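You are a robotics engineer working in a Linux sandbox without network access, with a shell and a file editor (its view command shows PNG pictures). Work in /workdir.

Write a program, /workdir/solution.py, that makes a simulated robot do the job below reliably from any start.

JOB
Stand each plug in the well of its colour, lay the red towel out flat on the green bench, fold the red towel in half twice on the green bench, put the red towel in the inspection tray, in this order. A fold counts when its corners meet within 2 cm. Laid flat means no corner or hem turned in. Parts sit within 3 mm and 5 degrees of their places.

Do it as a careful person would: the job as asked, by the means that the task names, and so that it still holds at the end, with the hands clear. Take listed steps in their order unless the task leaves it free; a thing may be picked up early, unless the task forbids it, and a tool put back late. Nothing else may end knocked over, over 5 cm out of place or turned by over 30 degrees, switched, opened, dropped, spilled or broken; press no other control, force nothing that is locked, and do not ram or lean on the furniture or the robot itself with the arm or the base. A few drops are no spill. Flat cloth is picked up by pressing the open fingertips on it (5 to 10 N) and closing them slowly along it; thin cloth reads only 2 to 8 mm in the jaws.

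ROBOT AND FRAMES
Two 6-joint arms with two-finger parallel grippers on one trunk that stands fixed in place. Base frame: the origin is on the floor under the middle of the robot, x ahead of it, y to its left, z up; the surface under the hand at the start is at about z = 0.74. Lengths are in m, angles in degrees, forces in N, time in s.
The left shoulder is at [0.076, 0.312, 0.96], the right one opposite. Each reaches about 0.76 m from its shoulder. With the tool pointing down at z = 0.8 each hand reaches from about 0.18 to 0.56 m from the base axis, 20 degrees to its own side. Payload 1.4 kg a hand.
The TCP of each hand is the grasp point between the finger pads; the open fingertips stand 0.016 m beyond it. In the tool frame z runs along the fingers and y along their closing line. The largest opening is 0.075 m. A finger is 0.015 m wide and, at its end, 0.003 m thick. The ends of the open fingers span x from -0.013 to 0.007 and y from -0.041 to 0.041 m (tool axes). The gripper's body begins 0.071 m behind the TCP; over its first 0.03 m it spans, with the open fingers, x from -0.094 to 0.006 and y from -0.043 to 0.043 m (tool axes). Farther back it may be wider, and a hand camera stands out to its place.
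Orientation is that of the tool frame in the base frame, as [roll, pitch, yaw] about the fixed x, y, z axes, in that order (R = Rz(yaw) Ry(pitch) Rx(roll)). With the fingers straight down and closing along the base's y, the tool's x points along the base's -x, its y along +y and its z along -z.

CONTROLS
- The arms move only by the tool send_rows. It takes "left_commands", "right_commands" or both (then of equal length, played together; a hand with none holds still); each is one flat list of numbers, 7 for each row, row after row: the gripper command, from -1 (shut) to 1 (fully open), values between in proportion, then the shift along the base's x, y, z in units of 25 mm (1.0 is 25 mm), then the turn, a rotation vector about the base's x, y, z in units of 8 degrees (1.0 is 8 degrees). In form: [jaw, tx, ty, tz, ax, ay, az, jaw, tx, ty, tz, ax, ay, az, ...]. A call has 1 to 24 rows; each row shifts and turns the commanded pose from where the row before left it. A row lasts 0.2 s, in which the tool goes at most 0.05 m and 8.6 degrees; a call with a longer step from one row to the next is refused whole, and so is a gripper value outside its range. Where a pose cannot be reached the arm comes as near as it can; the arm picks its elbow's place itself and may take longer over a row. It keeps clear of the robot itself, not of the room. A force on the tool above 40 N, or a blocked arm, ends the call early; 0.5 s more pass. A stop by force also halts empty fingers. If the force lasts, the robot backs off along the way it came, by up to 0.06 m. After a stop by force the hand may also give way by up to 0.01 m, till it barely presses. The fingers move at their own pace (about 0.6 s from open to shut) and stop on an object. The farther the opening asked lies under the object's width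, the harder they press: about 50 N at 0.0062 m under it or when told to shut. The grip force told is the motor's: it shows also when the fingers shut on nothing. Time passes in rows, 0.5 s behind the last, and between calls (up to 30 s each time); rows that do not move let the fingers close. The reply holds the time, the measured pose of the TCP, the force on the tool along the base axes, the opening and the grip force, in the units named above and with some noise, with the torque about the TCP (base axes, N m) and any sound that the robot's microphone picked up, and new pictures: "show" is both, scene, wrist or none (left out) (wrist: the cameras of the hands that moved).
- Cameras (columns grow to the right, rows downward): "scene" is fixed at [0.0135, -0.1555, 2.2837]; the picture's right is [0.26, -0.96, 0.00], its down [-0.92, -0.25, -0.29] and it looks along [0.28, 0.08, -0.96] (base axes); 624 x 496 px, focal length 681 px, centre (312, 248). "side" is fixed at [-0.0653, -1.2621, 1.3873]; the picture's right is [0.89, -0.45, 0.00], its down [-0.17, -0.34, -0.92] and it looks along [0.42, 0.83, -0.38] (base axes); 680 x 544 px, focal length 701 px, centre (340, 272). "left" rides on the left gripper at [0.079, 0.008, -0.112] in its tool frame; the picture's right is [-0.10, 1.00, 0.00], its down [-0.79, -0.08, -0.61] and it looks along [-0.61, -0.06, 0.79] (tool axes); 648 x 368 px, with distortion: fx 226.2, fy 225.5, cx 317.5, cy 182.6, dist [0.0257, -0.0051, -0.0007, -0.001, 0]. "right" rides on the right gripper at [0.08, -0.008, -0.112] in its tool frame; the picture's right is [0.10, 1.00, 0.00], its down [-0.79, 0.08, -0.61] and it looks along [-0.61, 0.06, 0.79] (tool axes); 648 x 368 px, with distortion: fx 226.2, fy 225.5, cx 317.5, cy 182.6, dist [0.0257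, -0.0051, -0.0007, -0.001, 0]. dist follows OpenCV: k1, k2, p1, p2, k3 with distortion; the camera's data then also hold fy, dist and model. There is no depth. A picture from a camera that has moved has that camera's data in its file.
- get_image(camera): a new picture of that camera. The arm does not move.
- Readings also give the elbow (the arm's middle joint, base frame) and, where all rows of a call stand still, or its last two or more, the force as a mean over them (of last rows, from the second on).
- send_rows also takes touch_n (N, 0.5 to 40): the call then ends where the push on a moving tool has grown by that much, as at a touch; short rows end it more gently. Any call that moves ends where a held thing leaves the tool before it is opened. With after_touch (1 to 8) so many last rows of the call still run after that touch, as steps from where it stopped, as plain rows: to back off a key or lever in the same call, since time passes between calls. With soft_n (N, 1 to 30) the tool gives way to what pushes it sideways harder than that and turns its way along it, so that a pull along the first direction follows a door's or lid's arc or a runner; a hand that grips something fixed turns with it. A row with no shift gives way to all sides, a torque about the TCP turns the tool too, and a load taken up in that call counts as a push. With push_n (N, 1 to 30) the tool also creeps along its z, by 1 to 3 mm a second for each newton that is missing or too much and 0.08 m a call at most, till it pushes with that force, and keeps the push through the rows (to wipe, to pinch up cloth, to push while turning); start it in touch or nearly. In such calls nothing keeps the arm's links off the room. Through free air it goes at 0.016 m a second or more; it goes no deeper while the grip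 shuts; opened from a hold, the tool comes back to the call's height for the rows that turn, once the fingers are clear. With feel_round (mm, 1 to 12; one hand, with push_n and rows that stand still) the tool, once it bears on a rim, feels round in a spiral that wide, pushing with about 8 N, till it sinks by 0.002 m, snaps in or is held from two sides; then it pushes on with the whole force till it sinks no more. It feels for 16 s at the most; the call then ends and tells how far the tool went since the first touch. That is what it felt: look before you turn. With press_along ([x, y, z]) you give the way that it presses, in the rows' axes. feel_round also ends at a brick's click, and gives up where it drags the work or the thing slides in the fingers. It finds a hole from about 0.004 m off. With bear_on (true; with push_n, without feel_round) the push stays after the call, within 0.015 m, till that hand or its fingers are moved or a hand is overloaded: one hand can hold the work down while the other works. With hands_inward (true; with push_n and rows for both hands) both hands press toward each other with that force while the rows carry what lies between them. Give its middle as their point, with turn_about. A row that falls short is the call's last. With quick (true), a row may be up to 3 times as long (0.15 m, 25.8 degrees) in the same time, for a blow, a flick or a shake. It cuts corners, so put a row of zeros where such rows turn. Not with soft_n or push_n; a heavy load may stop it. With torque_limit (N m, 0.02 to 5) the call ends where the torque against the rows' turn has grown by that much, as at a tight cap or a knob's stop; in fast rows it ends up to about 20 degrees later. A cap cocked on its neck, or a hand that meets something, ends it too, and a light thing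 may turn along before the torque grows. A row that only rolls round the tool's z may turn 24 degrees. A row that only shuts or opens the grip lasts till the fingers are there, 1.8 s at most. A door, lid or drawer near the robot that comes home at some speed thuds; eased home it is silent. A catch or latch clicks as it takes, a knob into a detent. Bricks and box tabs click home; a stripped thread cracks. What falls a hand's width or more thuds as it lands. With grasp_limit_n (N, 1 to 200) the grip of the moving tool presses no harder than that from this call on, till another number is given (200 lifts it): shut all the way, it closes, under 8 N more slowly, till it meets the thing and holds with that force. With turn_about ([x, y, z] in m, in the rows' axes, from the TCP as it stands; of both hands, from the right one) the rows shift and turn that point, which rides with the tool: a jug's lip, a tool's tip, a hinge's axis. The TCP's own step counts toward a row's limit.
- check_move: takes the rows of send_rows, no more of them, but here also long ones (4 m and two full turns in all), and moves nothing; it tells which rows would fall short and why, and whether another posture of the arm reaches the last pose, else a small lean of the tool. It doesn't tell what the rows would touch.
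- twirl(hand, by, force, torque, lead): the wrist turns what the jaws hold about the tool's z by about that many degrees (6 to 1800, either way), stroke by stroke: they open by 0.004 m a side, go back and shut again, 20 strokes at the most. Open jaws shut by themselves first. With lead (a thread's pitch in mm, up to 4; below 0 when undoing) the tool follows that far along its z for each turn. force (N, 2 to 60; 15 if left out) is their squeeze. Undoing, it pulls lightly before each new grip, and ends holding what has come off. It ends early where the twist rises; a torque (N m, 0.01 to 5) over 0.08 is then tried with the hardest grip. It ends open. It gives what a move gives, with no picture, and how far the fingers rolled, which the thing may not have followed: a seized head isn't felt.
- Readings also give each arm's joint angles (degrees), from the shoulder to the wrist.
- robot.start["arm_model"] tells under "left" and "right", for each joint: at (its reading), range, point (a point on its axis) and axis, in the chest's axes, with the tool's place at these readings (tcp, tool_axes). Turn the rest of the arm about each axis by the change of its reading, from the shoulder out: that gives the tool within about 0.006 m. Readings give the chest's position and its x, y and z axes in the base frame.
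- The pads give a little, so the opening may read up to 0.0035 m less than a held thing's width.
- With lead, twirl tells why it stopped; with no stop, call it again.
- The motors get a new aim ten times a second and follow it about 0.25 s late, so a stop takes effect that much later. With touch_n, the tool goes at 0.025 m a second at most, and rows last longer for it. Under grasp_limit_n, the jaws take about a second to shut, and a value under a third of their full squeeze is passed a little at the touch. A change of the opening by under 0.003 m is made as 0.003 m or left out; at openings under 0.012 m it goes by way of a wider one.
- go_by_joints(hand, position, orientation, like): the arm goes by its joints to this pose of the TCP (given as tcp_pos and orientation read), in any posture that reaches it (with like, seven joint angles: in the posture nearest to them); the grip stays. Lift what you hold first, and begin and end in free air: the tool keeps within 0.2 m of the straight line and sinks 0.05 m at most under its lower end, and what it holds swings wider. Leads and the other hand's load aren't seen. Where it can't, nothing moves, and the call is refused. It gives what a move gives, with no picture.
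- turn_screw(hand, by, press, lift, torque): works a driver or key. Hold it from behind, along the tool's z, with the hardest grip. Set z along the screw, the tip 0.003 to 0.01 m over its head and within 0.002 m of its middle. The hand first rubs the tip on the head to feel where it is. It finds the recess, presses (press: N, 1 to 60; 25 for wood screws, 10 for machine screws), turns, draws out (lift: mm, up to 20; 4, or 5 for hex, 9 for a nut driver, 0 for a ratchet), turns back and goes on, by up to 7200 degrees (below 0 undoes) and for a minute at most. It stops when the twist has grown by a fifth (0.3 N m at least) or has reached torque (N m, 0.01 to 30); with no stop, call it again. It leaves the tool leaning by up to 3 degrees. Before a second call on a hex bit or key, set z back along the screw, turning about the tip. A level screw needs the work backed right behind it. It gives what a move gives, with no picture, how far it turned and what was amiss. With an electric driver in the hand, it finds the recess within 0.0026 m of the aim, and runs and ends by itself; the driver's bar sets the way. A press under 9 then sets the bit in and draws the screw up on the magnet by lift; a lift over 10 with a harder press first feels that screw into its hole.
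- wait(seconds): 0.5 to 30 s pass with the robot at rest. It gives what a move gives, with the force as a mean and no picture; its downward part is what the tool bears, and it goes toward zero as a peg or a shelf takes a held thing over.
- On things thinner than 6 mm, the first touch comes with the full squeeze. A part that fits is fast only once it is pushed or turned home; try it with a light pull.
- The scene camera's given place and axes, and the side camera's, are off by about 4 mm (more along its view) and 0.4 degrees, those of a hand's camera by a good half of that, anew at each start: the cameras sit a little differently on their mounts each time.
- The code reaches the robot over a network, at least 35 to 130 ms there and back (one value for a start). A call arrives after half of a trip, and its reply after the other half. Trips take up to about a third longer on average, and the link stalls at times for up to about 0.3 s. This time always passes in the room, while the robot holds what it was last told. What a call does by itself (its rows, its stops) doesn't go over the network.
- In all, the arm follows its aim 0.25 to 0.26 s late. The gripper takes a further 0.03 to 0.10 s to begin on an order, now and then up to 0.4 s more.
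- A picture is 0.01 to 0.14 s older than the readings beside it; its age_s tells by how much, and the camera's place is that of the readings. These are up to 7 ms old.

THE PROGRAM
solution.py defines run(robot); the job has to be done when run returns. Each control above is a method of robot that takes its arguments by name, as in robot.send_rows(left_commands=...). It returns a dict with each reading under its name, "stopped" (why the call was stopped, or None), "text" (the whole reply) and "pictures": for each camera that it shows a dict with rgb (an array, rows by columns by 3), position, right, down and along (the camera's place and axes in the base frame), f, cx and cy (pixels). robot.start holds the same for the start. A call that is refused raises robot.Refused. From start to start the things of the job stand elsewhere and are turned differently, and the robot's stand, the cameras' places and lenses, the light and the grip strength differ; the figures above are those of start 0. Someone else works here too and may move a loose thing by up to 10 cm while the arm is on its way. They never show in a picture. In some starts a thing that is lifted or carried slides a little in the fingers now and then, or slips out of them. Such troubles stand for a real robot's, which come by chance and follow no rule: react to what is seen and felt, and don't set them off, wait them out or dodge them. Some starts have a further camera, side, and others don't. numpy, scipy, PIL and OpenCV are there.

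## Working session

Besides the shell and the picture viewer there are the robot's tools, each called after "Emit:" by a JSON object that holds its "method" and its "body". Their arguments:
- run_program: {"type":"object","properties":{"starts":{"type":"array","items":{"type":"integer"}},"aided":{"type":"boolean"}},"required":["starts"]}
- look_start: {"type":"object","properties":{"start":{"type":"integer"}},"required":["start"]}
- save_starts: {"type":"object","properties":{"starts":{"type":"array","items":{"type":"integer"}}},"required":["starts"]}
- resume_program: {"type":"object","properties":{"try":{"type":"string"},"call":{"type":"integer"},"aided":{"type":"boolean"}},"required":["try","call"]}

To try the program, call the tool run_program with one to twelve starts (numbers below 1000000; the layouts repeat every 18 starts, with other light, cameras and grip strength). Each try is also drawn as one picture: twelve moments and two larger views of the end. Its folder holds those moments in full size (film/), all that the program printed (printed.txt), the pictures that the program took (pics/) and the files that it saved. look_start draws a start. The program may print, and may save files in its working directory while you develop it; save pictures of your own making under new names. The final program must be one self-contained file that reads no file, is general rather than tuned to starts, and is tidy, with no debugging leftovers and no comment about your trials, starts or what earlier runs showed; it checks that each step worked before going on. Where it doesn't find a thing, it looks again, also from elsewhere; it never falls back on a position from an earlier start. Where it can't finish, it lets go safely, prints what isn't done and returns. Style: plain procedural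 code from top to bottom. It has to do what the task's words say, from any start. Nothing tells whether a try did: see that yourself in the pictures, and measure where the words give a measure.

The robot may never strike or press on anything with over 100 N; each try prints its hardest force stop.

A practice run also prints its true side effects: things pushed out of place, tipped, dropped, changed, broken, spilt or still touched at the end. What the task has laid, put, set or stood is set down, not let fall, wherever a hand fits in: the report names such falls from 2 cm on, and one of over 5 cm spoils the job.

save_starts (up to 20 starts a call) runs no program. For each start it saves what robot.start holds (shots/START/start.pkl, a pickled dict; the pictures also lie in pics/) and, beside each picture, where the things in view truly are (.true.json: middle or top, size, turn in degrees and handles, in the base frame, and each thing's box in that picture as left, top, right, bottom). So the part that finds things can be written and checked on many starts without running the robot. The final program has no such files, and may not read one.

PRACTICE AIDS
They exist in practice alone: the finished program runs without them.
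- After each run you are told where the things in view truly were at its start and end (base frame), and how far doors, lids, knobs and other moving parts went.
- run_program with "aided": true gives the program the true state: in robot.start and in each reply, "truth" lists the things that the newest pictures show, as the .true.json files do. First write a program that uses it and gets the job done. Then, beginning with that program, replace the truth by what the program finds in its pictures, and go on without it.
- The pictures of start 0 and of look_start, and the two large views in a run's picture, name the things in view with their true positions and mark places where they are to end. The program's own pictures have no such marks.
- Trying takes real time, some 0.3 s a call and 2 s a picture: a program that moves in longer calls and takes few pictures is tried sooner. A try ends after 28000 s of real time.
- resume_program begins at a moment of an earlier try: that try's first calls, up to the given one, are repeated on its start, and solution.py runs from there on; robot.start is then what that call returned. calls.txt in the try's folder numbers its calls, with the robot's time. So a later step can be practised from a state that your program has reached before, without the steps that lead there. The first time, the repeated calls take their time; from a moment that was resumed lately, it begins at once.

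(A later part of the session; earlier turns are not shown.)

Emit:
{"method": "run_program", "body": {"starts": [54,55,56,57,58,60,61,62,64,65,68,71], "aided": true}}

```text
start 54: the program ran to its end; ended at 358 s after 199 calls; force stops 0; side effects: kt white on the floor; kt yellow on the floor; kt orange on the floor; kt black on the floor; kt yellow was dropped, not set down; kt white was dropped, not set down; picture: runs/072_start54/film.png
truly, at the start (base frame, m): white setting plug middle [0.318, 0.309, 0.768], turned -30.0 degrees; yellow setting plug middle [0.687, 0.296, 0.768], turned -27.0 degrees; orange setting plug middle [0.59, 0.326, 0.768], turned -151.0 degrees; green setting plug middle [0.267, 0.227, 0.768], turned 3.0 degrees; blue setting plug middle [0.408, 0.246, 0.768], turned -118.0 degrees; black setting plug middle [0.359, 0.365, 0.768], turned 67.0 degrees; red towel middle [0.366, 0.099, 0.758], its own corners [[0.391, 0.105, 0.741], [0.464, 0.021, 0.759], [0.309, 0.124, 0.751], [0.295, 0.215, 0.741]], 23% lying open; green bench top [0.548, -0.03, 0.74], turned -90.0 degrees; inspection tray top [0.447, -0.32, 0.744], turned -90.0 degrees; inspection tray middle [0.408, -0.32, 0.752], turned -90.0 degrees; inspection leaflet middle [0.744, -0.063, 0.873], turned -84.0 degrees
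truly, at the end (base frame, m): white setting plug middle [0.105, 0.76, 0.008], turned 122.0 degrees; blue setting plug middle [0.527, 0.265, 0.755], turned 62.0 degrees; black setting plug middle [0.133, 0.733, 0.014], turned -169.0 degrees; red towel middle [0.388, 0.039, 0.741], its own corners [[0.21, 0.217, 0.741], [0.227, -0.115, 0.762], [0.567, -0.137, 0.748], [0.563, 0.216, 0.741]], 98% lying open; green bench top [0.548, -0.03, 0.74], turned -90.0 degrees; inspection tray top [0.447, -0.32, 0.744], turned -90.0 degrees; inspection tray middle [0.408, -0.32, 0.752], turned -90.0 degrees
Traceback (most recent call last):
  File "solution.py", line 2618, in run
    try: _run(robot)
         ~~~~^^^^^^^
  File "solution.py", line 2502, in run
    do_towel(job)
    ~~~~~~~~^^^^^
  File "solution.py", line 2479, in do_towel
    flatten(job)
    ~~~~~~~^^^^^
  File "solution.py", line 2257, in flatten
    if not smooth(job, towel, done):
           ~~~~~~^^^^^^^^^^^^^^^^^^
  File "solution.py", line 2236, in smooth
    for step in steps + [stretch] * (comb in done and max(left, right) < 0.04):
                        ~~~~~~~~~~^~~~~~~~~~~~~~~~~~~~~~~~~~~~~~~~~~~~~~~~~~~~
TypeError: can't multiply sequence by non-int of type 'numpy.bool'

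start 55: the program ran to its end; ended at 372 s after 210 calls; force stops 0; side effects: kt white on the floor; kt yellow on the floor; kt orange on the floor; kt blue on the floor; kt black on the floor; kt green is still touched; picture: runs/072_start55/film.png
truly, at the start (base frame, m): white setting plug middle [0.23, 0.391, 0.768], turned 150.0 degrees; yellow setting plug middle [0.64, 0.278, 0.768], turned -84.0 degrees; orange setting plug middle [0.283, 0.259, 0.768], turned 3.0 degrees; green setting plug middle [0.556, 0.181, 0.768], turned 161.0 degrees; blue setting plug middle [0.724, 0.249, 0.768], turned 119.0 degrees; black setting plug middle [0.336, 0.363, 0.768], turned 127.0 degrees; red towel middle [0.327, 0.046, 0.756], its own corners [[0.357, 0.03, 0.741], [0.42, -0.052, 0.756], [0.258, 0.083, 0.741], [0.241, 0.174, 0.741]], 27% lying open; green bench top [0.548, -0.03, 0.74], turned -90.0 degrees; inspection tray top [0.447, -0.32, 0.744], turned -90.0 degrees; inspection tray middle [0.408, -0.32, 0.752], turned -90.0 degrees
truly, at the end (base frame, m): yellow setting plug middle [0.059, 0.723, 0.009], turned 141.0 degrees; green setting plug middle [0.125, 0.376, 0.868], turned -152.0 degrees; red towel middle [0.388, 0.032, 0.741], its own corners [[0.217, 0.209, 0.747], [0.571, 0.204, 0.741], [0.563, -0.148, 0.741], [0.216, -0.132, 0.75]], 100% lying open; green bench top [0.548, -0.03, 0.74], turned -90.0 degrees; inspection tray top [0.447, -0.32, 0.744], turned -90.0 degrees; inspection tray middle [0.408, -0.32, 0.752], turned -90.0 degrees
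Traceback (most recent call last):
  File "solution.py", line 2618, in run
    try: _run(robot)
         ~~~~^^^^^^^
  File "solution.py", line 2502, in run
    do_towel(job)
    ~~~~~~~~^^^^^
  File "solution.py", line 2479, in do_towel
    flatten(job)
    ~~~~~~~^^^^^
  File "solution.py", line 2257, in flatten
    if not smooth(job, towel, done):
           ~~~~~~^^^^^^^^^^^^^^^^^^
  File "solution.py", line 2236, in smooth
    for step in steps + [stretch] * (comb in done and max(left, right) < 0.04):
                        ~~~~~~~~~~^~~~~~~~~~~~~~~~~~~~~~~~~~~~~~~~~~~~~~~~~~~~
TypeError: can't multiply sequence by non-int of type 'numpy.bool'

start 56: the program ran to its end; ended at 358 s after 200 calls; force stops 0; side effects: kt white on the floor; kt yellow on the floor; kt orange on the floor; kt green on the floor; kt black on the floor; kt blue is still touched; picture: runs/072_start56/film.png
truly, at the start (base frame, m): white setting plug middle [0.621, 0.112, 0.768], turned 6.0 degrees; yellow setting plug middle [0.265, 0.163, 0.768], turned -144.0 degrees; orange setting plug middle [0.527, 0.217, 0.768], turned 103.0 degrees; green setting plug middle [0.441, 0.154, 0.768], turned -73.0 degrees; blue setting plug middle [0.661, 0.29, 0.768], turned -126.0 degrees; black setting plug middle [0.409, 0.214, 0.768], turned -71.0 degrees; red towel middle [0.349, 0.006, 0.758], its own corners [[0.382, 0.002, 0.741], [0.411, -0.108, 0.752], [0.309, 0.059, 0.741], [0.335, 0.137, 0.741]], 24% lying open; green bench top [0.548, -0.13, 0.74], turned -90.0 degrees; inspection tray top [0.447, -0.42, 0.744], turned -90.0 degrees; inspection tray middle [0.408, -0.42, 0.752], turned -90.0 degrees; inspection leaflet middle [0.704, -0.142,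 0.873], turned -92.0 degrees
truly, at the end (base frame, m): white setting plug middle [0.003, 0.317, 0.008], turned 9.0 degrees; yellow setting plug middle [0.339, 0.76, 0.009], turned 171.0 degrees; orange setting plug middle [0.121, 1.535, 0.011], turned -161.0 degrees; green setting plug middle [0.462, 0.902, 0.012], turned -59.0 degrees; blue setting plug middle [0.079, 0.421, 0.884], turned -48.0 degrees; black setting plug middle [0.313, 0.728, 0.014], turned 175.0 degrees; red towel middle [0.393, -0.004, 0.741], its own corners [[0.217, -0.184, 0.741], [0.573, -0.179, 0.747], [0.569, 0.175, 0.746], [0.224, 0.162, 0.75]], 100% lying open; green bench top [0.548, -0.13, 0.74], turned -90.0 degrees; inspection tray top [0.447, -0.42, 0.744], turned -90.0 degrees; inspection tray middle [0.408, -0.42, 0.752], turned -90.0 degrees
Traceback (most recent call last):
  File "solution.py", line 2618, in run
    try: _run(robot)
         ~~~~^^^^^^^
  File "solution.py", line 2502, in run
    do_towel(job)
    ~~~~~~~~^^^^^
  File "solution.py", line 2479, in do_towel
    flatten(job)
    ~~~~~~~^^^^^
  File "solution.py", line 2257, in flatten
    if not smooth(job, towel, done):
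           ~~~~~~^^^^^^^^^^^^^^^^^^
  File "solution.py", line 2236, in smooth
    for step in steps + [stretch] * (comb in done and max(left, right) < 0.04):
                        ~~~~~~~~~~^~~~~~~~~~~~~~~~~~~~~~~~~~~~~~~~~~~~~~~~~~~~
TypeError: can't multiply sequence by non-int of type 'numpy.bool'

start 57: the program ran to its end; ended at 711 s after 380 calls; force stops 0; side effects: kt white on the floor; kt yellow on the floor; kt orange on the floor; kt green on the floor; kt blue on the floor; kt black on the floor; picture: runs/072_start57/film.png
truly, at the start (base frame, m): white setting plug middle [0.521, 0.341, 0.768], turned -173.0 degrees; yellow setting plug middle [0.506, 0.204, 0.768], turned 120.0 degrees; orange setting plug middle [0.663, 0.331, 0.768], turned -129.0 degrees; green setting plug middle [0.578, 0.323, 0.768], turned 19.0 degrees; blue setting plug middle [0.259, 0.362, 0.768], turned -55.0 degrees; black setting plug middle [0.38, 0.373, 0.768], turned 158.0 degrees; red towel middle [0.358, 0.045, 0.76], its own corners [[0.38, 0.032, 0.741], [0.414, -0.066, 0.759], [0.32, 0.092, 0.754], [0.316, 0.183, 0.748]], 19% lying open; green bench top [0.548, -0.03, 0.74], turned -90.0 degrees; inspection tray top [0.447, -0.32, 0.744], turned -90.0 degrees; inspection tray middle [0.408, -0.32, 0.752], turned -90.0 degrees
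truly, at the end (base frame, m): red towel middle [0.454, -0.305, 0.75], its own corners [[0.532, -0.226, 0.756], [0.538, -0.222, 0.753], [0.542, -0.204, 0.745], [0.54, -0.249, 0.753]], 26% lying open; green bench top [0.548, -0.03, 0.74], turned -90.0 degrees; inspection tray top [0.447, -0.32, 0.744], turned -90.0 degrees; inspection tray middle [0.408, -0.32, 0.752], turned -90.0 degrees
The job is done.

start 58: the program ran to its end; ended at 379 s after 200 calls; force stops 0; side effects: kt white on the floor; kt yellow on the floor; kt orange on the floor; kt blue on the floor; kt green is still touched; kt black is still touched; picture: runs/072_start58/film.png
truly, at the start (base frame, m): white setting plug middle [0.525, 0.079, 0.768], turned 179.0 degrees; yellow setting plug middle [0.493, 0.199, 0.768], turned 60.0 degrees; orange setting plug middle [0.728, 0.174, 0.768], turned 74.0 degrees; green setting plug middle [0.587, 0.031, 0.768], turned -170.0 degrees; blue setting plug middle [0.695, 0.104, 0.768], turned -94.0 degrees; black setting plug middle [0.344, 0.108, 0.768], turned -169.0 degrees; red towel middle [0.451, -0.1, 0.758], its own corners [[0.479, -0.095, 0.741], [0.57, -0.155, 0.751], [0.362, -0.089, 0.741], [0.358, 0.009, 0.741]], 26% lying open; green bench top [0.598, -0.18, 0.74], turned -90.0 degrees; inspection tray top [0.497, -0.47, 0.744], turned -90.0 degrees; inspection tray middle [0.458, -0.47, 0.752], turned -90.0 degrees
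truly, at the end (base frame, m): white setting plug middle [0.262, 0.298, 0.008], turned 55.0 degrees; orange setting plug middle [0.489, 0.779, 0.011], turned -57.0 degrees; black setting plug middle [0.142, 0.353, 0.872], turned -175.0 degrees; red towel middle [0.446, -0.015, 0.742], its own corners [[0.272, -0.192, 0.741], [0.272, 0.16, 0.746], [0.623, 0.161, 0.741], [0.569, -0.16, 0.741]], 97% lying open; green bench top [0.598, -0.18, 0.74], turned -90.0 degrees; inspection tray top [0.497, -0.47, 0.744], turned -90.0 degrees; inspection tray middle [0.458, -0.47, 0.752], turned -90.0 degrees
Traceback (most recent call last):
  File "solution.py", line 2618, in run
    try: _run(robot)
         ~~~~^^^^^^^
  File "solution.py", line 2502, in run
    do_towel(job)
    ~~~~~~~~^^^^^
  File "solution.py", line 2479, in do_towel
    flatten(job)
    ~~~~~~~^^^^^
  File "solution.py", line 2257, in flatten
    if not smooth(job, towel, done):
           ~~~~~~^^^^^^^^^^^^^^^^^^
  File "solution.py", line 2236, in smooth
    for step in steps + [stretch] * (comb in done and max(left, right) < 0.04):
                        ~~~~~~~~~~^~~~~~~~~~~~~~~~~~~~~~~~~~~~~~~~~~~~~~~~~~~~
TypeError: can't multiply sequence by non-int of type 'numpy.bool'

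start 60: the program ran to its end; ended at 599 s after 321 calls; force stops 0; side effects: kt white on the floor; kt yellow on the floor; kt orange on the floor; kt green on the floor; kt blue on the floor; kt black on the floor; picture: runs/072_start60/film.png
truly, at the start (base frame, m): white setting plug middle [0.675, 0.289, 0.768], turned 142.0 degrees; yellow setting plug middle [0.436, 0.335, 0.768], turned -81.0 degrees; orange setting plug middle [0.41, 0.2, 0.768], turned 144.0 degrees; green setting plug middle [0.507, 0.178, 0.768], turned -54.0 degrees; blue setting plug middle [0.511, 0.255, 0.768], turned 129.0 degrees; black setting plug middle [0.321, 0.242, 0.768], turned -107.0 degrees; red towel middle [0.301, 0.063, 0.758], its own corners [[0.324, 0.057, 0.741], [0.392, -0.026, 0.754], [0.227, 0.094, 0.744], [0.22, 0.182, 0.744]], 23% lying open; green bench top [0.498, -0.08, 0.74], turned -90.0 degrees; inspection tray top [0.397, -0.37, 0.744], turned -90.0 degrees; inspection tray middle [0.358, -0.37, 0.752], turned -90.0 degrees; inspection leaflet middle [0.692, -0.061, 0.873], turned -81.0 degrees
truly, at the end (base frame, m): white setting plug middle [-0.095, 0.228, 0.009], turned -17.0 degrees; yellow setting plug middle [0.122, 1.139, 0.009], turned 79.0 degrees; green setting plug middle [0.246, 1.317, 0.012], turned 38.0 degrees; black setting plug middle [0.549, 0.688, 0.016], turned 170.0 degrees; red towel middle [0.194, -0.43, 0.795], its own corners [[0.221, -0.461, 0.765], [0.206, -0.486, 0.769], [0.171, -0.429, 0.741], [0.184, -0.449, 0.763]], 15% lying open; green bench top [0.498, -0.08, 0.74], turned -90.0 degrees; inspection tray top [0.397, -0.37, 0.744], turned -90.0 degrees; inspection tray middle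 [0.358, -0.37, 0.752], turned -90.0 degrees
The job is done.

start 61: the program ran to its end; ended at 824 s after 440 calls; force stops 0; side effects: kt white on the floor; kt yellow on the floor; kt green on the floor; kt black on the floor; kt blue is still touched; kt towel is still touched; picture: runs/072_start61/film.png
truly, at the start (base frame, m): white setting plug middle [0.707, 0.467, 0.768], turned -52.0 degrees; yellow setting plug middle [0.333, 0.413, 0.768], turned 90.0 degrees; orange setting plug middle [0.522, 0.375, 0.768], turned -20.0 degrees; green setting plug middle [0.414, 0.453, 0.768], turned 10.0 degrees; blue setting plug middle [0.6, 0.386, 0.768], turned -123.0 degrees; black setting plug middle [0.306, 0.336, 0.768], turned 174.0 degrees; red towel middle [0.467, 0.256, 0.761], its own corners [[0.489, 0.259, 0.741], [0.561, 0.174, 0.757], [0.412, 0.286, 0.757], [0.397, 0.374, 0.741]], 21% lying open; green bench top [0.598, 0.12, 0.74], turned -90.0 degrees; inspection tray top [0.497, -0.17, 0.744], turned -90.0 degrees; inspection tray middle [0.458, -0.17, 0.752], turned -90.0 degrees
truly, at the end (base frame, m): yellow setting plug middle [0.081, 0.969, 0.01], turned -150.0 degrees; orange setting plug middle [0.579, 0.366, 0.751], turned 104.0 degrees; blue setting plug middle [0.113, 0.386, 0.869], turned 87.0 degrees; red towel middle [0.446, 0.036, 1.02], its own corners [[0.487, 0.071, 0.961], [0.413, 0.009, 0.811], [0.421, 0.053, 0.924], [0.442, 0.039, 1.261]], 13% lying open; green bench top [0.598, 0.12, 0.74], turned -90.0 degrees; inspection tray top [0.497, -0.17, 0.744], turned -90.0 degrees
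The towel is not as it should be; starting again from flat.
Starting again with the towel: the towel cannot be led that way
call cap

start 62: the program ran to its end; ended at 391 s after 214 calls; force stops 0; side effects: kt white on the floor; kt yellow on the floor; kt orange on the floor; kt green on the floor; kt blue on the floor; kt orange was dropped, not set down; picture: runs/072_start62/film.png
truly, at the start (base frame, m): white setting plug middle [0.403, 0.33, 0.768], turned 75.0 degrees; yellow setting plug middle [0.625, 0.302, 0.768], turned 171.0 degrees; orange setting plug middle [0.577, 0.373, 0.768], turned 108.0 degrees; green setting plug middle [0.695, 0.293, 0.768], turned -113.0 degrees; blue setting plug middle [0.55, 0.084, 0.768], turned 148.0 degrees; black setting plug middle [0.281, 0.305, 0.768], turned -84.0 degrees; red towel middle [0.456, 0.0, 0.759], its own corners [[0.483, 0.005, 0.741], [0.57, -0.045, 0.752], [0.392, -0.01, 0.741], [0.355, 0.081, 0.741]], 22% lying open; green bench top [0.598, -0.08, 0.74], turned -90.0 degrees; inspection tray top [0.497, -0.37, 0.744], turned -90.0 degrees; inspection tray middle [0.458, -0.37, 0.752], turned -90.0 degrees
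truly, at the end (base frame, m): yellow setting plug middle [0.179, 0.79, 0.01], turned -107.0 degrees; green setting plug middle [0.294, 0.906, 0.012], turned 14.0 degrees; black setting plug middle [0.32, 0.247, 0.768], turned -75.0 degrees; red towel middle [0.443, -0.007, 0.741], its own corners [[0.262, -0.182, 0.741], [0.617, -0.185, 0.746], [0.624, 0.169, 0.742], [0.277, 0.162, 0.749]], 100% lying open; green bench top [0.598, -0.08, 0.74], turned -90.0 degrees; inspection tray top [0.497, -0.37, 0.744], turned -90.0 degrees; inspection tray middle [0.458, -0.37, 0.752], turned -90.0 degrees
Starting again with the towel: it slipped out of the left hand
Traceback (most recent call last):
  File "solution.py", line 2618, in run
    try: _run(robot)
         ~~~~^^^^^^^
  File "solution.py", line 2502, in run
    do_towel(job)
    ~~~~~~~~^^^^^
  File "solution.py", line 2479, in do_towel
    flatten(job)
    ~~~~~~~^^^^^
  File "solution.py", line 2257, in flatten
    if not smooth(job, towel, done):
           ~~~~~~^^^^^^^^^^^^^^^^^^
  File "solution.py", line 2236, in smooth
    for step in steps + [stretch] * (comb in done and max(left, right) < 0.04):
                        ~~~~~~~~~~^~~~~~~~~~~~~~~~~~~~~~~~~~~~~~~~~~~~~~~~~~~~
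TypeError: can't multiply sequence by non-int of type 'numpy.bool'

start 64: the program ran to its end; ended at 337 s after 185 calls; force stops 0; side effects: kt white on the floor; kt yellow on the floor; kt orange on the floor; kt blue on the floor; kt black on the floor; kt green is still touched; picture: runs/072_start64/film.png
truly, at the start (base frame, m): white setting plug middle [0.574, 0.347, 0.768], turned -68.0 degrees; yellow setting plug middle [0.419, 0.424, 0.768], turned 82.0 degrees; orange setting plug middle [0.477, 0.212, 0.768], turned 174.0 degrees; green setting plug middle [0.651, 0.379, 0.768], turned 84.0 degrees; blue setting plug middle [0.293, 0.341, 0.768], turned -39.0 degrees; black setting plug middle [0.426, 0.375, 0.768], turned -24.0 degrees; red towel middle [0.476, 0.158, 0.761], its own corners [[0.506, 0.166, 0.741], [0.58, 0.09, 0.756], [0.402, 0.168, 0.741], [0.382, 0.271, 0.742]], 24% lying open; green bench top [0.598, 0.02, 0.74], turned -90.0 degrees; inspection tray top [0.497, -0.27, 0.744], turned -90.0 degrees; inspection tray middle [0.458, -0.27, 0.752], turned -90.0 degrees
truly, at the end (base frame, m): white setting plug middle [0.015, 0.623, 0.008], turned -138.0 degrees; yellow setting plug middle [0.165, 0.373, 0.01], turned 124.0 degrees; green setting plug middle [0.101, 0.4, 0.884], turned 162.0 degrees; black setting plug middle [-0.094, 0.517, 0.014], turned -59.0 degrees; red towel middle [0.444, 0.081, 0.741], its own corners [[0.264, 0.252, 0.741], [0.277, -0.089, 0.753], [0.627, -0.091, 0.744], [0.621, 0.263, 0.741]], 100% lying open; green bench top [0.598, 0.02, 0.74], turned -90.0 degrees; inspection tray top [0.497, -0.27, 0.744], turned -90.0 degrees; inspection tray middle [0.458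, -0.27, 0.752], turned -90.0 degrees
Traceback (most recent call last):
  File "solution.py", line 2618, in run
    try: _run(robot)
         ~~~~^^^^^^^
  File "solution.py", line 2502, in run
    do_towel(job)
    ~~~~~~~~^^^^^
  File "solution.py", line 2479, in do_towel
    flatten(job)
    ~~~~~~~^^^^^
  File "solution.py", line 2257, in flatten
    if not smooth(job, towel, done):
           ~~~~~~^^^^^^^^^^^^^^^^^^
  File "solution.py", line 2236, in smooth
    for step in steps + [stretch] * (comb in done and max(left, right) < 0.04):
                        ~~~~~~~~~~^~~~~~~~~~~~~~~~~~~~~~~~~~~~~~~~~~~~~~~~~~~~
TypeError: can't multiply sequence by non-int of type 'numpy.bool'

start 65: the program ran to its end; ended at 544 s after 309 calls; force stops 0; side effects: kt white on the floor; kt yellow on the floor; kt orange on the floor; kt green on the floor; kt blue on the floor; kt black on the floor; picture: runs/072_start65/film.png
truly, at the start (base frame, m): white setting plug middle [0.432, 0.257, 0.768], turned -109.0 degrees; yellow setting plug middle [0.654, 0.299, 0.768], turned -28.0 degrees; orange setting plug middle [0.495, 0.305, 0.768], turned 30.0 degrees; green setting plug middle [0.309, 0.129, 0.768], turned -99.0 degrees; blue setting plug middle [0.409, 0.4, 0.768], turned 115.0 degrees; black setting plug middle [0.497, 0.198, 0.768], turned 17.0 degrees; red towel middle [0.41, 0.078, 0.757], its own corners [[0.44, 0.092, 0.741], [0.529, 0.039, 0.75], [0.338, 0.073, 0.741], [0.311, 0.168, 0.741]], 25% lying open; green bench top [0.598, -0.03, 0.74], turned -90.0 degrees; inspection tray top [0.497, -0.32, 0.744], turned -90.0 degrees; inspection tray middle [0.458, -0.32, 0.752], turned -90.0 degrees
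truly, at the end (base frame, m): white setting plug middle [0.27, 0.461, 0.008], turned 53.0 degrees; yellow setting plug middle [0.078, 0.934, 0.009], turned 20.0 degrees; orange setting plug middle [0.038, 0.797, 0.011], turned 101.0 degrees; green setting plug middle [0.113, 0.698, 0.012], turned -176.0 degrees; blue setting plug middle [-0.022, 0.894, 0.015], turned -121.0 degrees; red towel middle [0.503, -0.312, 0.751], its own corners [[0.589, -0.224, 0.745], [0.585, -0.225, 0.747], [0.586, -0.228, 0.748], [0.59, -0.24, 0.755]], 24% lying open; green bench top [0.598, -0.03, 0.74], turned -90.0 degrees; inspection tray top [0.497, -0.32, 0.744], turned -90.0 degrees; inspection tray middle [0.458, -0.32, 0.752], turned -90.0 degrees
The job is done.

start 68: the program ran to its end; ended at 369 s after 216 calls; force stops 0; side effects: kt white on the floor; kt yellow on the floor; kt green on the floor; kt blue on the floor; kt black on the floor; kt orange is still touched; picture: runs/072_start68/film.png
truly, at the start (base frame, m): white setting plug middle [0.573, 0.45, 0.768], turned -61.0 degrees; yellow setting plug middle [0.393, 0.391, 0.768], turned 35.0 degrees; orange setting plug middle [0.748, 0.447, 0.768], turned -49.0 degrees; green setting plug middle [0.485, 0.511, 0.768], turned 53.0 degrees; blue setting plug middle [0.414, 0.507, 0.768], turned -133.0 degrees; black setting plug middle [0.387, 0.579, 0.768], turned -151.0 degrees; red towel middle [0.317, 0.253, 0.76], its own corners [[0.342, 0.247, 0.741], [0.431, 0.2, 0.761], [0.242, 0.265, 0.741], [0.265, 0.336, 0.741]], 23% lying open; green bench top [0.548, 0.17, 0.74], turned -90.0 degrees; inspection tray top [0.447, -0.12, 0.744], turned -90.0 degrees; inspection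 tray middle [0.408, -0.12, 0.752], turned -90.0 degrees
truly, at the end (base frame, m): yellow setting plug middle [0.407, 1.249, 0.009], turned 6.0 degrees; orange setting plug middle [0.151, 0.398, 0.867], turned 131.0 degrees; blue setting plug middle [-0.128, 0.242, 0.028], turned 124.0 degrees; black setting plug middle [0.376, 0.945, 0.016], turned -163.0 degrees; red towel middle [0.393, 0.233, 0.741], its own corners [[0.216, 0.407, 0.742], [0.558, 0.411, 0.742], [0.573, 0.063, 0.742], [0.224, 0.062, 0.747]], 97% lying open; green bench top [0.548, 0.17, 0.74], turned -90.0 degrees; inspection tray top [0.447, -0.12, 0.744], turned -90.0 degrees; inspection tray middle [0.408, -0.12, 0.752], turned -90.0 degrees
Traceback (most recent call last):
  File "solution.py", line 2618, in run
    try: _run(robot)
         ~~~~^^^^^^^
  File "solution.py", line 2502, in run
    do_towel(job)
    ~~~~~~~~^^^^^
  File "solution.py", line 2479, in do_towel
    flatten(job)
    ~~~~~~~^^^^^
  File "solution.py", line 2257, in flatten
    if not smooth(job, towel, done):
           ~~~~~~^^^^^^^^^^^^^^^^^^
  File "solution.py", line 2236, in smooth
    for step in steps + [stretch] * (comb in done and max(left, right) < 0.04):
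                        ~~~~~~~~~~^~~~~~~~~~~~~~~~~~~~~~~~~~~~~~~~~~~~~~~~~~~~
TypeError: can't multiply sequence by non-int of type 'numpy.bool'

start 71: the program ran to its end; ended at 356 s after 191 calls; force stops 0; side effects: kt white on the floor; kt yellow on the floor; kt orange on the floor; kt green on the floor; kt blue on the floor; kt black on the floor; picture: runs/072_start71/film.png
truly, at the start (base frame, m): white setting plug middle [0.469, 0.254, 0.768], turned -156.0 degrees; yellow setting plug middle [0.366, 0.202, 0.768], turned -69.0 degrees; orange setting plug middle [0.634, 0.201, 0.768], turned 170.0 degrees; green setting plug middle [0.484, 0.191, 0.768], turned -59.0 degrees; blue setting plug middle [0.682, 0.169, 0.768], turned -165.0 degrees; black setting plug middle [0.388, 0.126, 0.768], turned 45.0 degrees; red towel middle [0.426, -0.045, 0.761], its own corners [[0.448, -0.043, 0.741], [0.511, -0.125, 0.76], [0.376, -0.023, 0.741], [0.352, 0.061, 0.747]], 20% lying open; green bench top [0.648, -0.13, 0.74], turned -90.0 degrees; inspection tray top [0.547, -0.42, 0.744], turned -90.0 degrees; inspection tray middle [0.508, -0.42, 0.752], turned -90.0 degrees
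truly, at the end (base frame, m): black setting plug middle [0.262, 0.913, 0.014], turned -170.0 degrees; red towel middle [0.503, -0.003, 0.741], its own corners [[0.335, 0.165, 0.754], [0.332, -0.17, 0.749], [0.68, -0.183, 0.741], [0.687, 0.171, 0.742]], 99% lying open; green bench top [0.648, -0.13, 0.74], turned -90.0 degrees; inspection tray top [0.547, -0.42, 0.744], turned -90.0 degrees; inspection tray middle [0.508, -0.42, 0.752], turned -90.0 degrees
Traceback (most recent call last):
  File "solution.py", line 2618, in run
    try: _run(robot)
         ~~~~^^^^^^^
  File "solution.py", line 2502, in run
    do_towel(job)
    ~~~~~~~~^^^^^
  File "solution.py", line 2479, in do_towel
    flatten(job)
    ~~~~~~~^^^^^
  File "solution.py", line 2257, in flatten
    if not smooth(job, towel, done):
           ~~~~~~^^^^^^^^^^^^^^^^^^
  File "solution.py", line 2236, in smooth
    for step in steps + [stretch] * (comb in done and max(left, right) < 0.04):
                        ~~~~~~~~~~^~~~~~~~~~~~~~~~~~~~~~~~~~~~~~~~~~~~~~~~~~~~
TypeError: can't multiply sequence by non-int of type 'numpy.bool'
```

```bash
cd /workdir; python3 - <<'E'
s=open('src/75_slide.py').read()
s=s.replace('steps + [stretch] * (comb in done and max(left, right) < 0.04)','steps + ([stretch] if comb in done and max(left, right) < 0.04 else [])')
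open('src/75_slide.py','w').write(s)
E
cat > dev/fl.py <<'E'
import sys,re,glob
import numpy as np
only=sys.argv[2:] 
for d in sorted(glob.glob('/workdir/runs/%s*'%sys.argv[1]),key=lambda s:int(s.split('start')[1])):
    if only and d.split('start')[1] not in only: continue
    print('==',d.split('/')[-1]); out=[]
    for l in open(d+'/notes.txt'):
        m=re.match(r'\[(\d+)\] (.*)',l)
        if not m: continue
        n,t=m.groups()
        nums=lambda s:','.join('%.0f'%float(x) for x in re.findall(r'-?\d+\.?\d*(?:e-?\d+)?',s))
        if t.startswith('CHECKPOINT plugs'): out.append('plugs@'+n)
        elif t.startswith('TOWEL look'):
            v=re.findall(r'\[([^\]]*)\]',t); g=np.array(v[1].split(),float)
            out.append('\n  %s o%s t%s g%s'%(n,t.split('open ')[1].split()[0],t.split('top ')[1].split()[0][2:],','.join('%d'%x for x in g)))
        elif t.startswith('FLAT'):
            v=re.findall(r'\[([^\]]*)\]',t); out.append('F '+t.split()[1]+(' m%s s%s'%(nums(v[0]),v[1].split(',')[0].strip()[:3]) if v else ''))
        elif t.startswith('SHAPE'): out.append('S '+t.split()[2]+' '+nums(t[t.index('['):]))
        elif t.startswith(('COMB','BY HEM','DRAG','SLIPPED','AGAIN','IN TRAY','CRASH')): out.append(re.sub(r'\s+',' ',t)[:40])
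        elif t.startswith(('IRON','STRETCH','FOLD')): out.append(' '.join(t.split()[:2])[:13])
        elif t.startswith('pinched') and out and any(o.startswith(('FOLD','S ')) for o in out[-4:]): out.append('w%.1f'%(float(t.split(' w ')[1].split()[0])*1000))
    print(' '.join(out))
E
python3 dev/fl.py 072
```

```text
== 072_start54
plugs@75 
  76 o0.23 t064 g113,85,146,186,258,93 F 0.213 DRAG 
  163 o0.93 t022 g324,501,348,285,418,351 F 0.921 m12,1,14,2 s13. COMB 
  198 o0.98 t022 g333,503,353,341,472,353 F 0.989 m3,4,2,25 s1.0 CRASH ine 2618, in run
== 072_start55
plugs@78 
  79 o0.27 t064 g104,112,185,211,289,93 F 0.246 DRAG 
  176 o0.9 t026 g309,461,335,351,462,307 F 0.899 m4,4,8,6 s9.4 COMB 
  209 o1.0 t01 g354,497,341,352,489,347 F 0.996 m7,13,4,6 s0.7 CRASH ine 2618, in run
== 072_start56
plugs@75 
  76 o0.24 t072 g114,93,143,196,257,82 F 0.222 DRAG 
  164 o0.88 t024 g272,444,340,353,460,310 F 0.872 m8,5,4,6 s14. COMB 
  199 o1.0 t01 g356,503,346,354,488,345 F 0.995 m5,14,7,3 s0.9 CRASH ine 2618, in run
== 072_start57
plugs@76 
  77 o0.19 t063 g105,86,164,184,268,91 F 0.175 DRAG 
  164 o0.86 t029 g327,450,323,241,403,323 F 0.85 m3,5,8,5 s19. COMB 
  201 o0.99 t01 g343,496,355,356,499,351 F 0.99 m1,5,7,12 s1.6 
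  203 o0.99 t01 g343,496,355,356,499,351 FOLD 0 w2.5 w2.5 
  237 o0.5 t017 g351,350,5,13,353,352 S 0.503 176,176,352,356,5 
  260 o0.51 t017 g352,351,4,13,353,353 S 0.497 173,174,354,356,7 FOLD 1 w2.8 w3.1 w43.4 w43.7 
  283 o0.5 t018 g346,342,4,15,347,342 S 0.487 172,174,347,350,7 FOLD 1 w3.4 w10.9 w51.2 w51.2 
  307 o0.47 t024 g325,319,4,16,322,316 S 0.458 171,173,326,333,7 FOLD 1 w4.0 w4.3 
  341 o0.26 t032 g9,21,23,13,20,15 S 0.249 175,175,180,181,15 
  356 o0.27 t031 g9,21,23,13,20,15 S 0.251 176,178,178,179,13 w10.9 
  378 o0.26 t035 g8,27,25,20,27,46 IN TRAY True [ 8.62 19.68 0. ] S 0.261 169,176,183,198,11
== 072_start58
plugs@80 
  81 o0.26 t07 g109,117,160,218,268,98 F 0.24 DRAG 
  158 o0.72 t029 g307,378,170,236,360,313 F 0.707 m-33,30,32,15 s31. COMB 
  199 o0.97 t018 g352,498,299,351,437,326 F 0.973 m5,11,5,26 s2.5 CRASH ine 2618, in run
== 072_start60
plugs@75 
  76 o0.23 t066 g108,104,163,204,270,88 F 0.212 DRAG 
  156 o0.91 t028 g301,443,318,353,467,315 F 0.902 m5,2,12,4 s8.6 COMB 
  190 o1.0 t015 g353,497,345,356,499,354 F 0.997 m3,7,11,3 s0.5 
  192 o1.0 t015 g353,497,345,356,499,354 FOLD 0 w2.4 w2.6 
  225 o0.51 t015 g8,363,353,357,347,15 S 0.498 174,175,352,361,18 
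  244 o0.5 t016 g9,361,351,354,344,16 S 0.497 175,175,349,359,18 FOLD 1 w3.4 w3.5 
  274 o0.27 t024 g34,14,5,32,36,10 S 0.257 168,180,185,187,13 
  289 o0.27 t024 g34,13,4,32,36,10 S 0.258 172,179,185,186,14 w7.0 
  309 o0.1 t279 g45,18,6,61,51,12 IN TRAY False [-183.005 46.488 0. ]
== 072_start61
plugs@73 
  74 o0.21 t077 g113,83,147,186,259,91 F 0.191 DRAG 
  158 o0.98 t015 g349,496,350,344,490,352 F 0.979 m4,10,4,3 s1.8 
  160 o0.98 t015 g349,496,350,344,490,352 FOLD 0 w2.5 w2.2 
  192 o0.52 t008 g351,357,29,29,352,355 S 0.497 174,176,350,354,9 
  212 o0.5 t011 g352,356,30,28,351,353 S 0.494 173,173,354,354,9 FOLD 1 w2.8 w2.5 w44.3 w44.0 
  234 o0.5 t011 g344,348,30,29,343,344 S 0.486 173,174,346,350,9 FOLD 1 w3.4 w2.5 w50.8 w51.2 
  258 o0.49 t015 g342,341,29,32,340,336 S 0.475 169,174,341,344,8 FOLD 1 w3.1 w3.1 
  293 o0.3 t031 g74,144,150,152,151,14 AGAIN 
  299 o0.3 t031 g74,144,150,152,151,14 F 0.255 DRAG SLIPPED Trouble('the towel cannot be led 
  371 o0.59 t035 g286,176,340,327,458,166 F 0.569 DRAG 
  427 o0.41 t04 g268,12,213,277,437,211 F 0.392 DRAG
== 072_start62
plugs@75 
  76 o0.22 t065 g101,92,149,182,249,98 F 0.198 DRAG SLIPPED Slipped('it slipped out of the l 
  144 o0.69 t03 g312,149,353,203,428,275 F 0.685 BY HEM 
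  179 o0.83 t031 g242,404,309,351,445,301 F 0.829 m-0,-0,6,7 s18. COMB 
  213 o1.0 t009 g355,504,344,354,486,347 F 1.006 m6,12,7,5 s0.0 CRASH ine 2618, in run
== 072_start64
plugs@73 
  74 o0.24 t071 g108,104,163,195,269,105 F 0.214 DRAG 
  148 o0.87 t016 g333,445,286,276,443,355 F 0.867 m2,1,4,4 s13. COMB 
  184 o1.0 t013 g341,499,357,350,492,354 F 1.0 m4,7,13,3 s0.3 CRASH ine 2618, in run
== 072_start65
plugs@74 
  75 o0.25 t063 g104,104,150,194,254,100 F 0.227 DRAG 
  149 o0.9 t027 g312,432,353,314,466,292 F 0.887 m7,1,7,5 s11. COMB 
  183 o1.0 t008 g355,496,351,348,501,356 F 0.991 m1,5,9,6 s1.6 
  185 o1.0 t008 g355,496,351,348,501,356 FOLD 0 w2.5 w2.5 
  219 o0.51 t01 g5,351,356,351,356,7 S 0.501 175,176,353,353,6 
  239 o0.51 t008 g4,352,357,351,356,7 S 0.497 174,174,353,355,7 FOLD 1 w3.5 w4.0 
  271 o0.26 t024 g11,16,14,6,10,10 S 0.254 172,179,180,183,11 
  285 o0.27 t024 g11,16,14,6,10,11 S 0.254 174,178,181,181,11 w5.3 
  307 o0.24 t039 g5,6,19,3,18,14 IN TRAY True [3.327 6.36 0. ] S 0.248 161,171,187,188,14
== 072_start68
plugs@73 
  74 o0.23 t074 g103,102,118,201,216,75 F 0.22 DRAG 
  159 o0.95 t022 g346,495,312,353,410,280 F 0.947 m1,15,23,9 s5.8 IRON left IRON left 
  180 o0.89 t012 g339,484,339,345,460,314 F 0.854 m4,5,7,2 s16. COMB 
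  215 o0.97 t015 g342,496,345,348,483,349 F 0.973 m3,6,19,7 s3.6 CRASH ine 2618, in run
== 072_start71
plugs@76 
  77 o0.2 t075 g105,75,142,170,245,88 F 0.179 DRAG 
  155 o0.9 t018 g330,448,297,308,466,355 F 0.893 m5,1,9,6 s10. COMB 
  190 o0.99 t014 g335,490,352,348,492,354 F 0.985 m1,10,14,5 s1.6 CRASH ine 2618, in run
```

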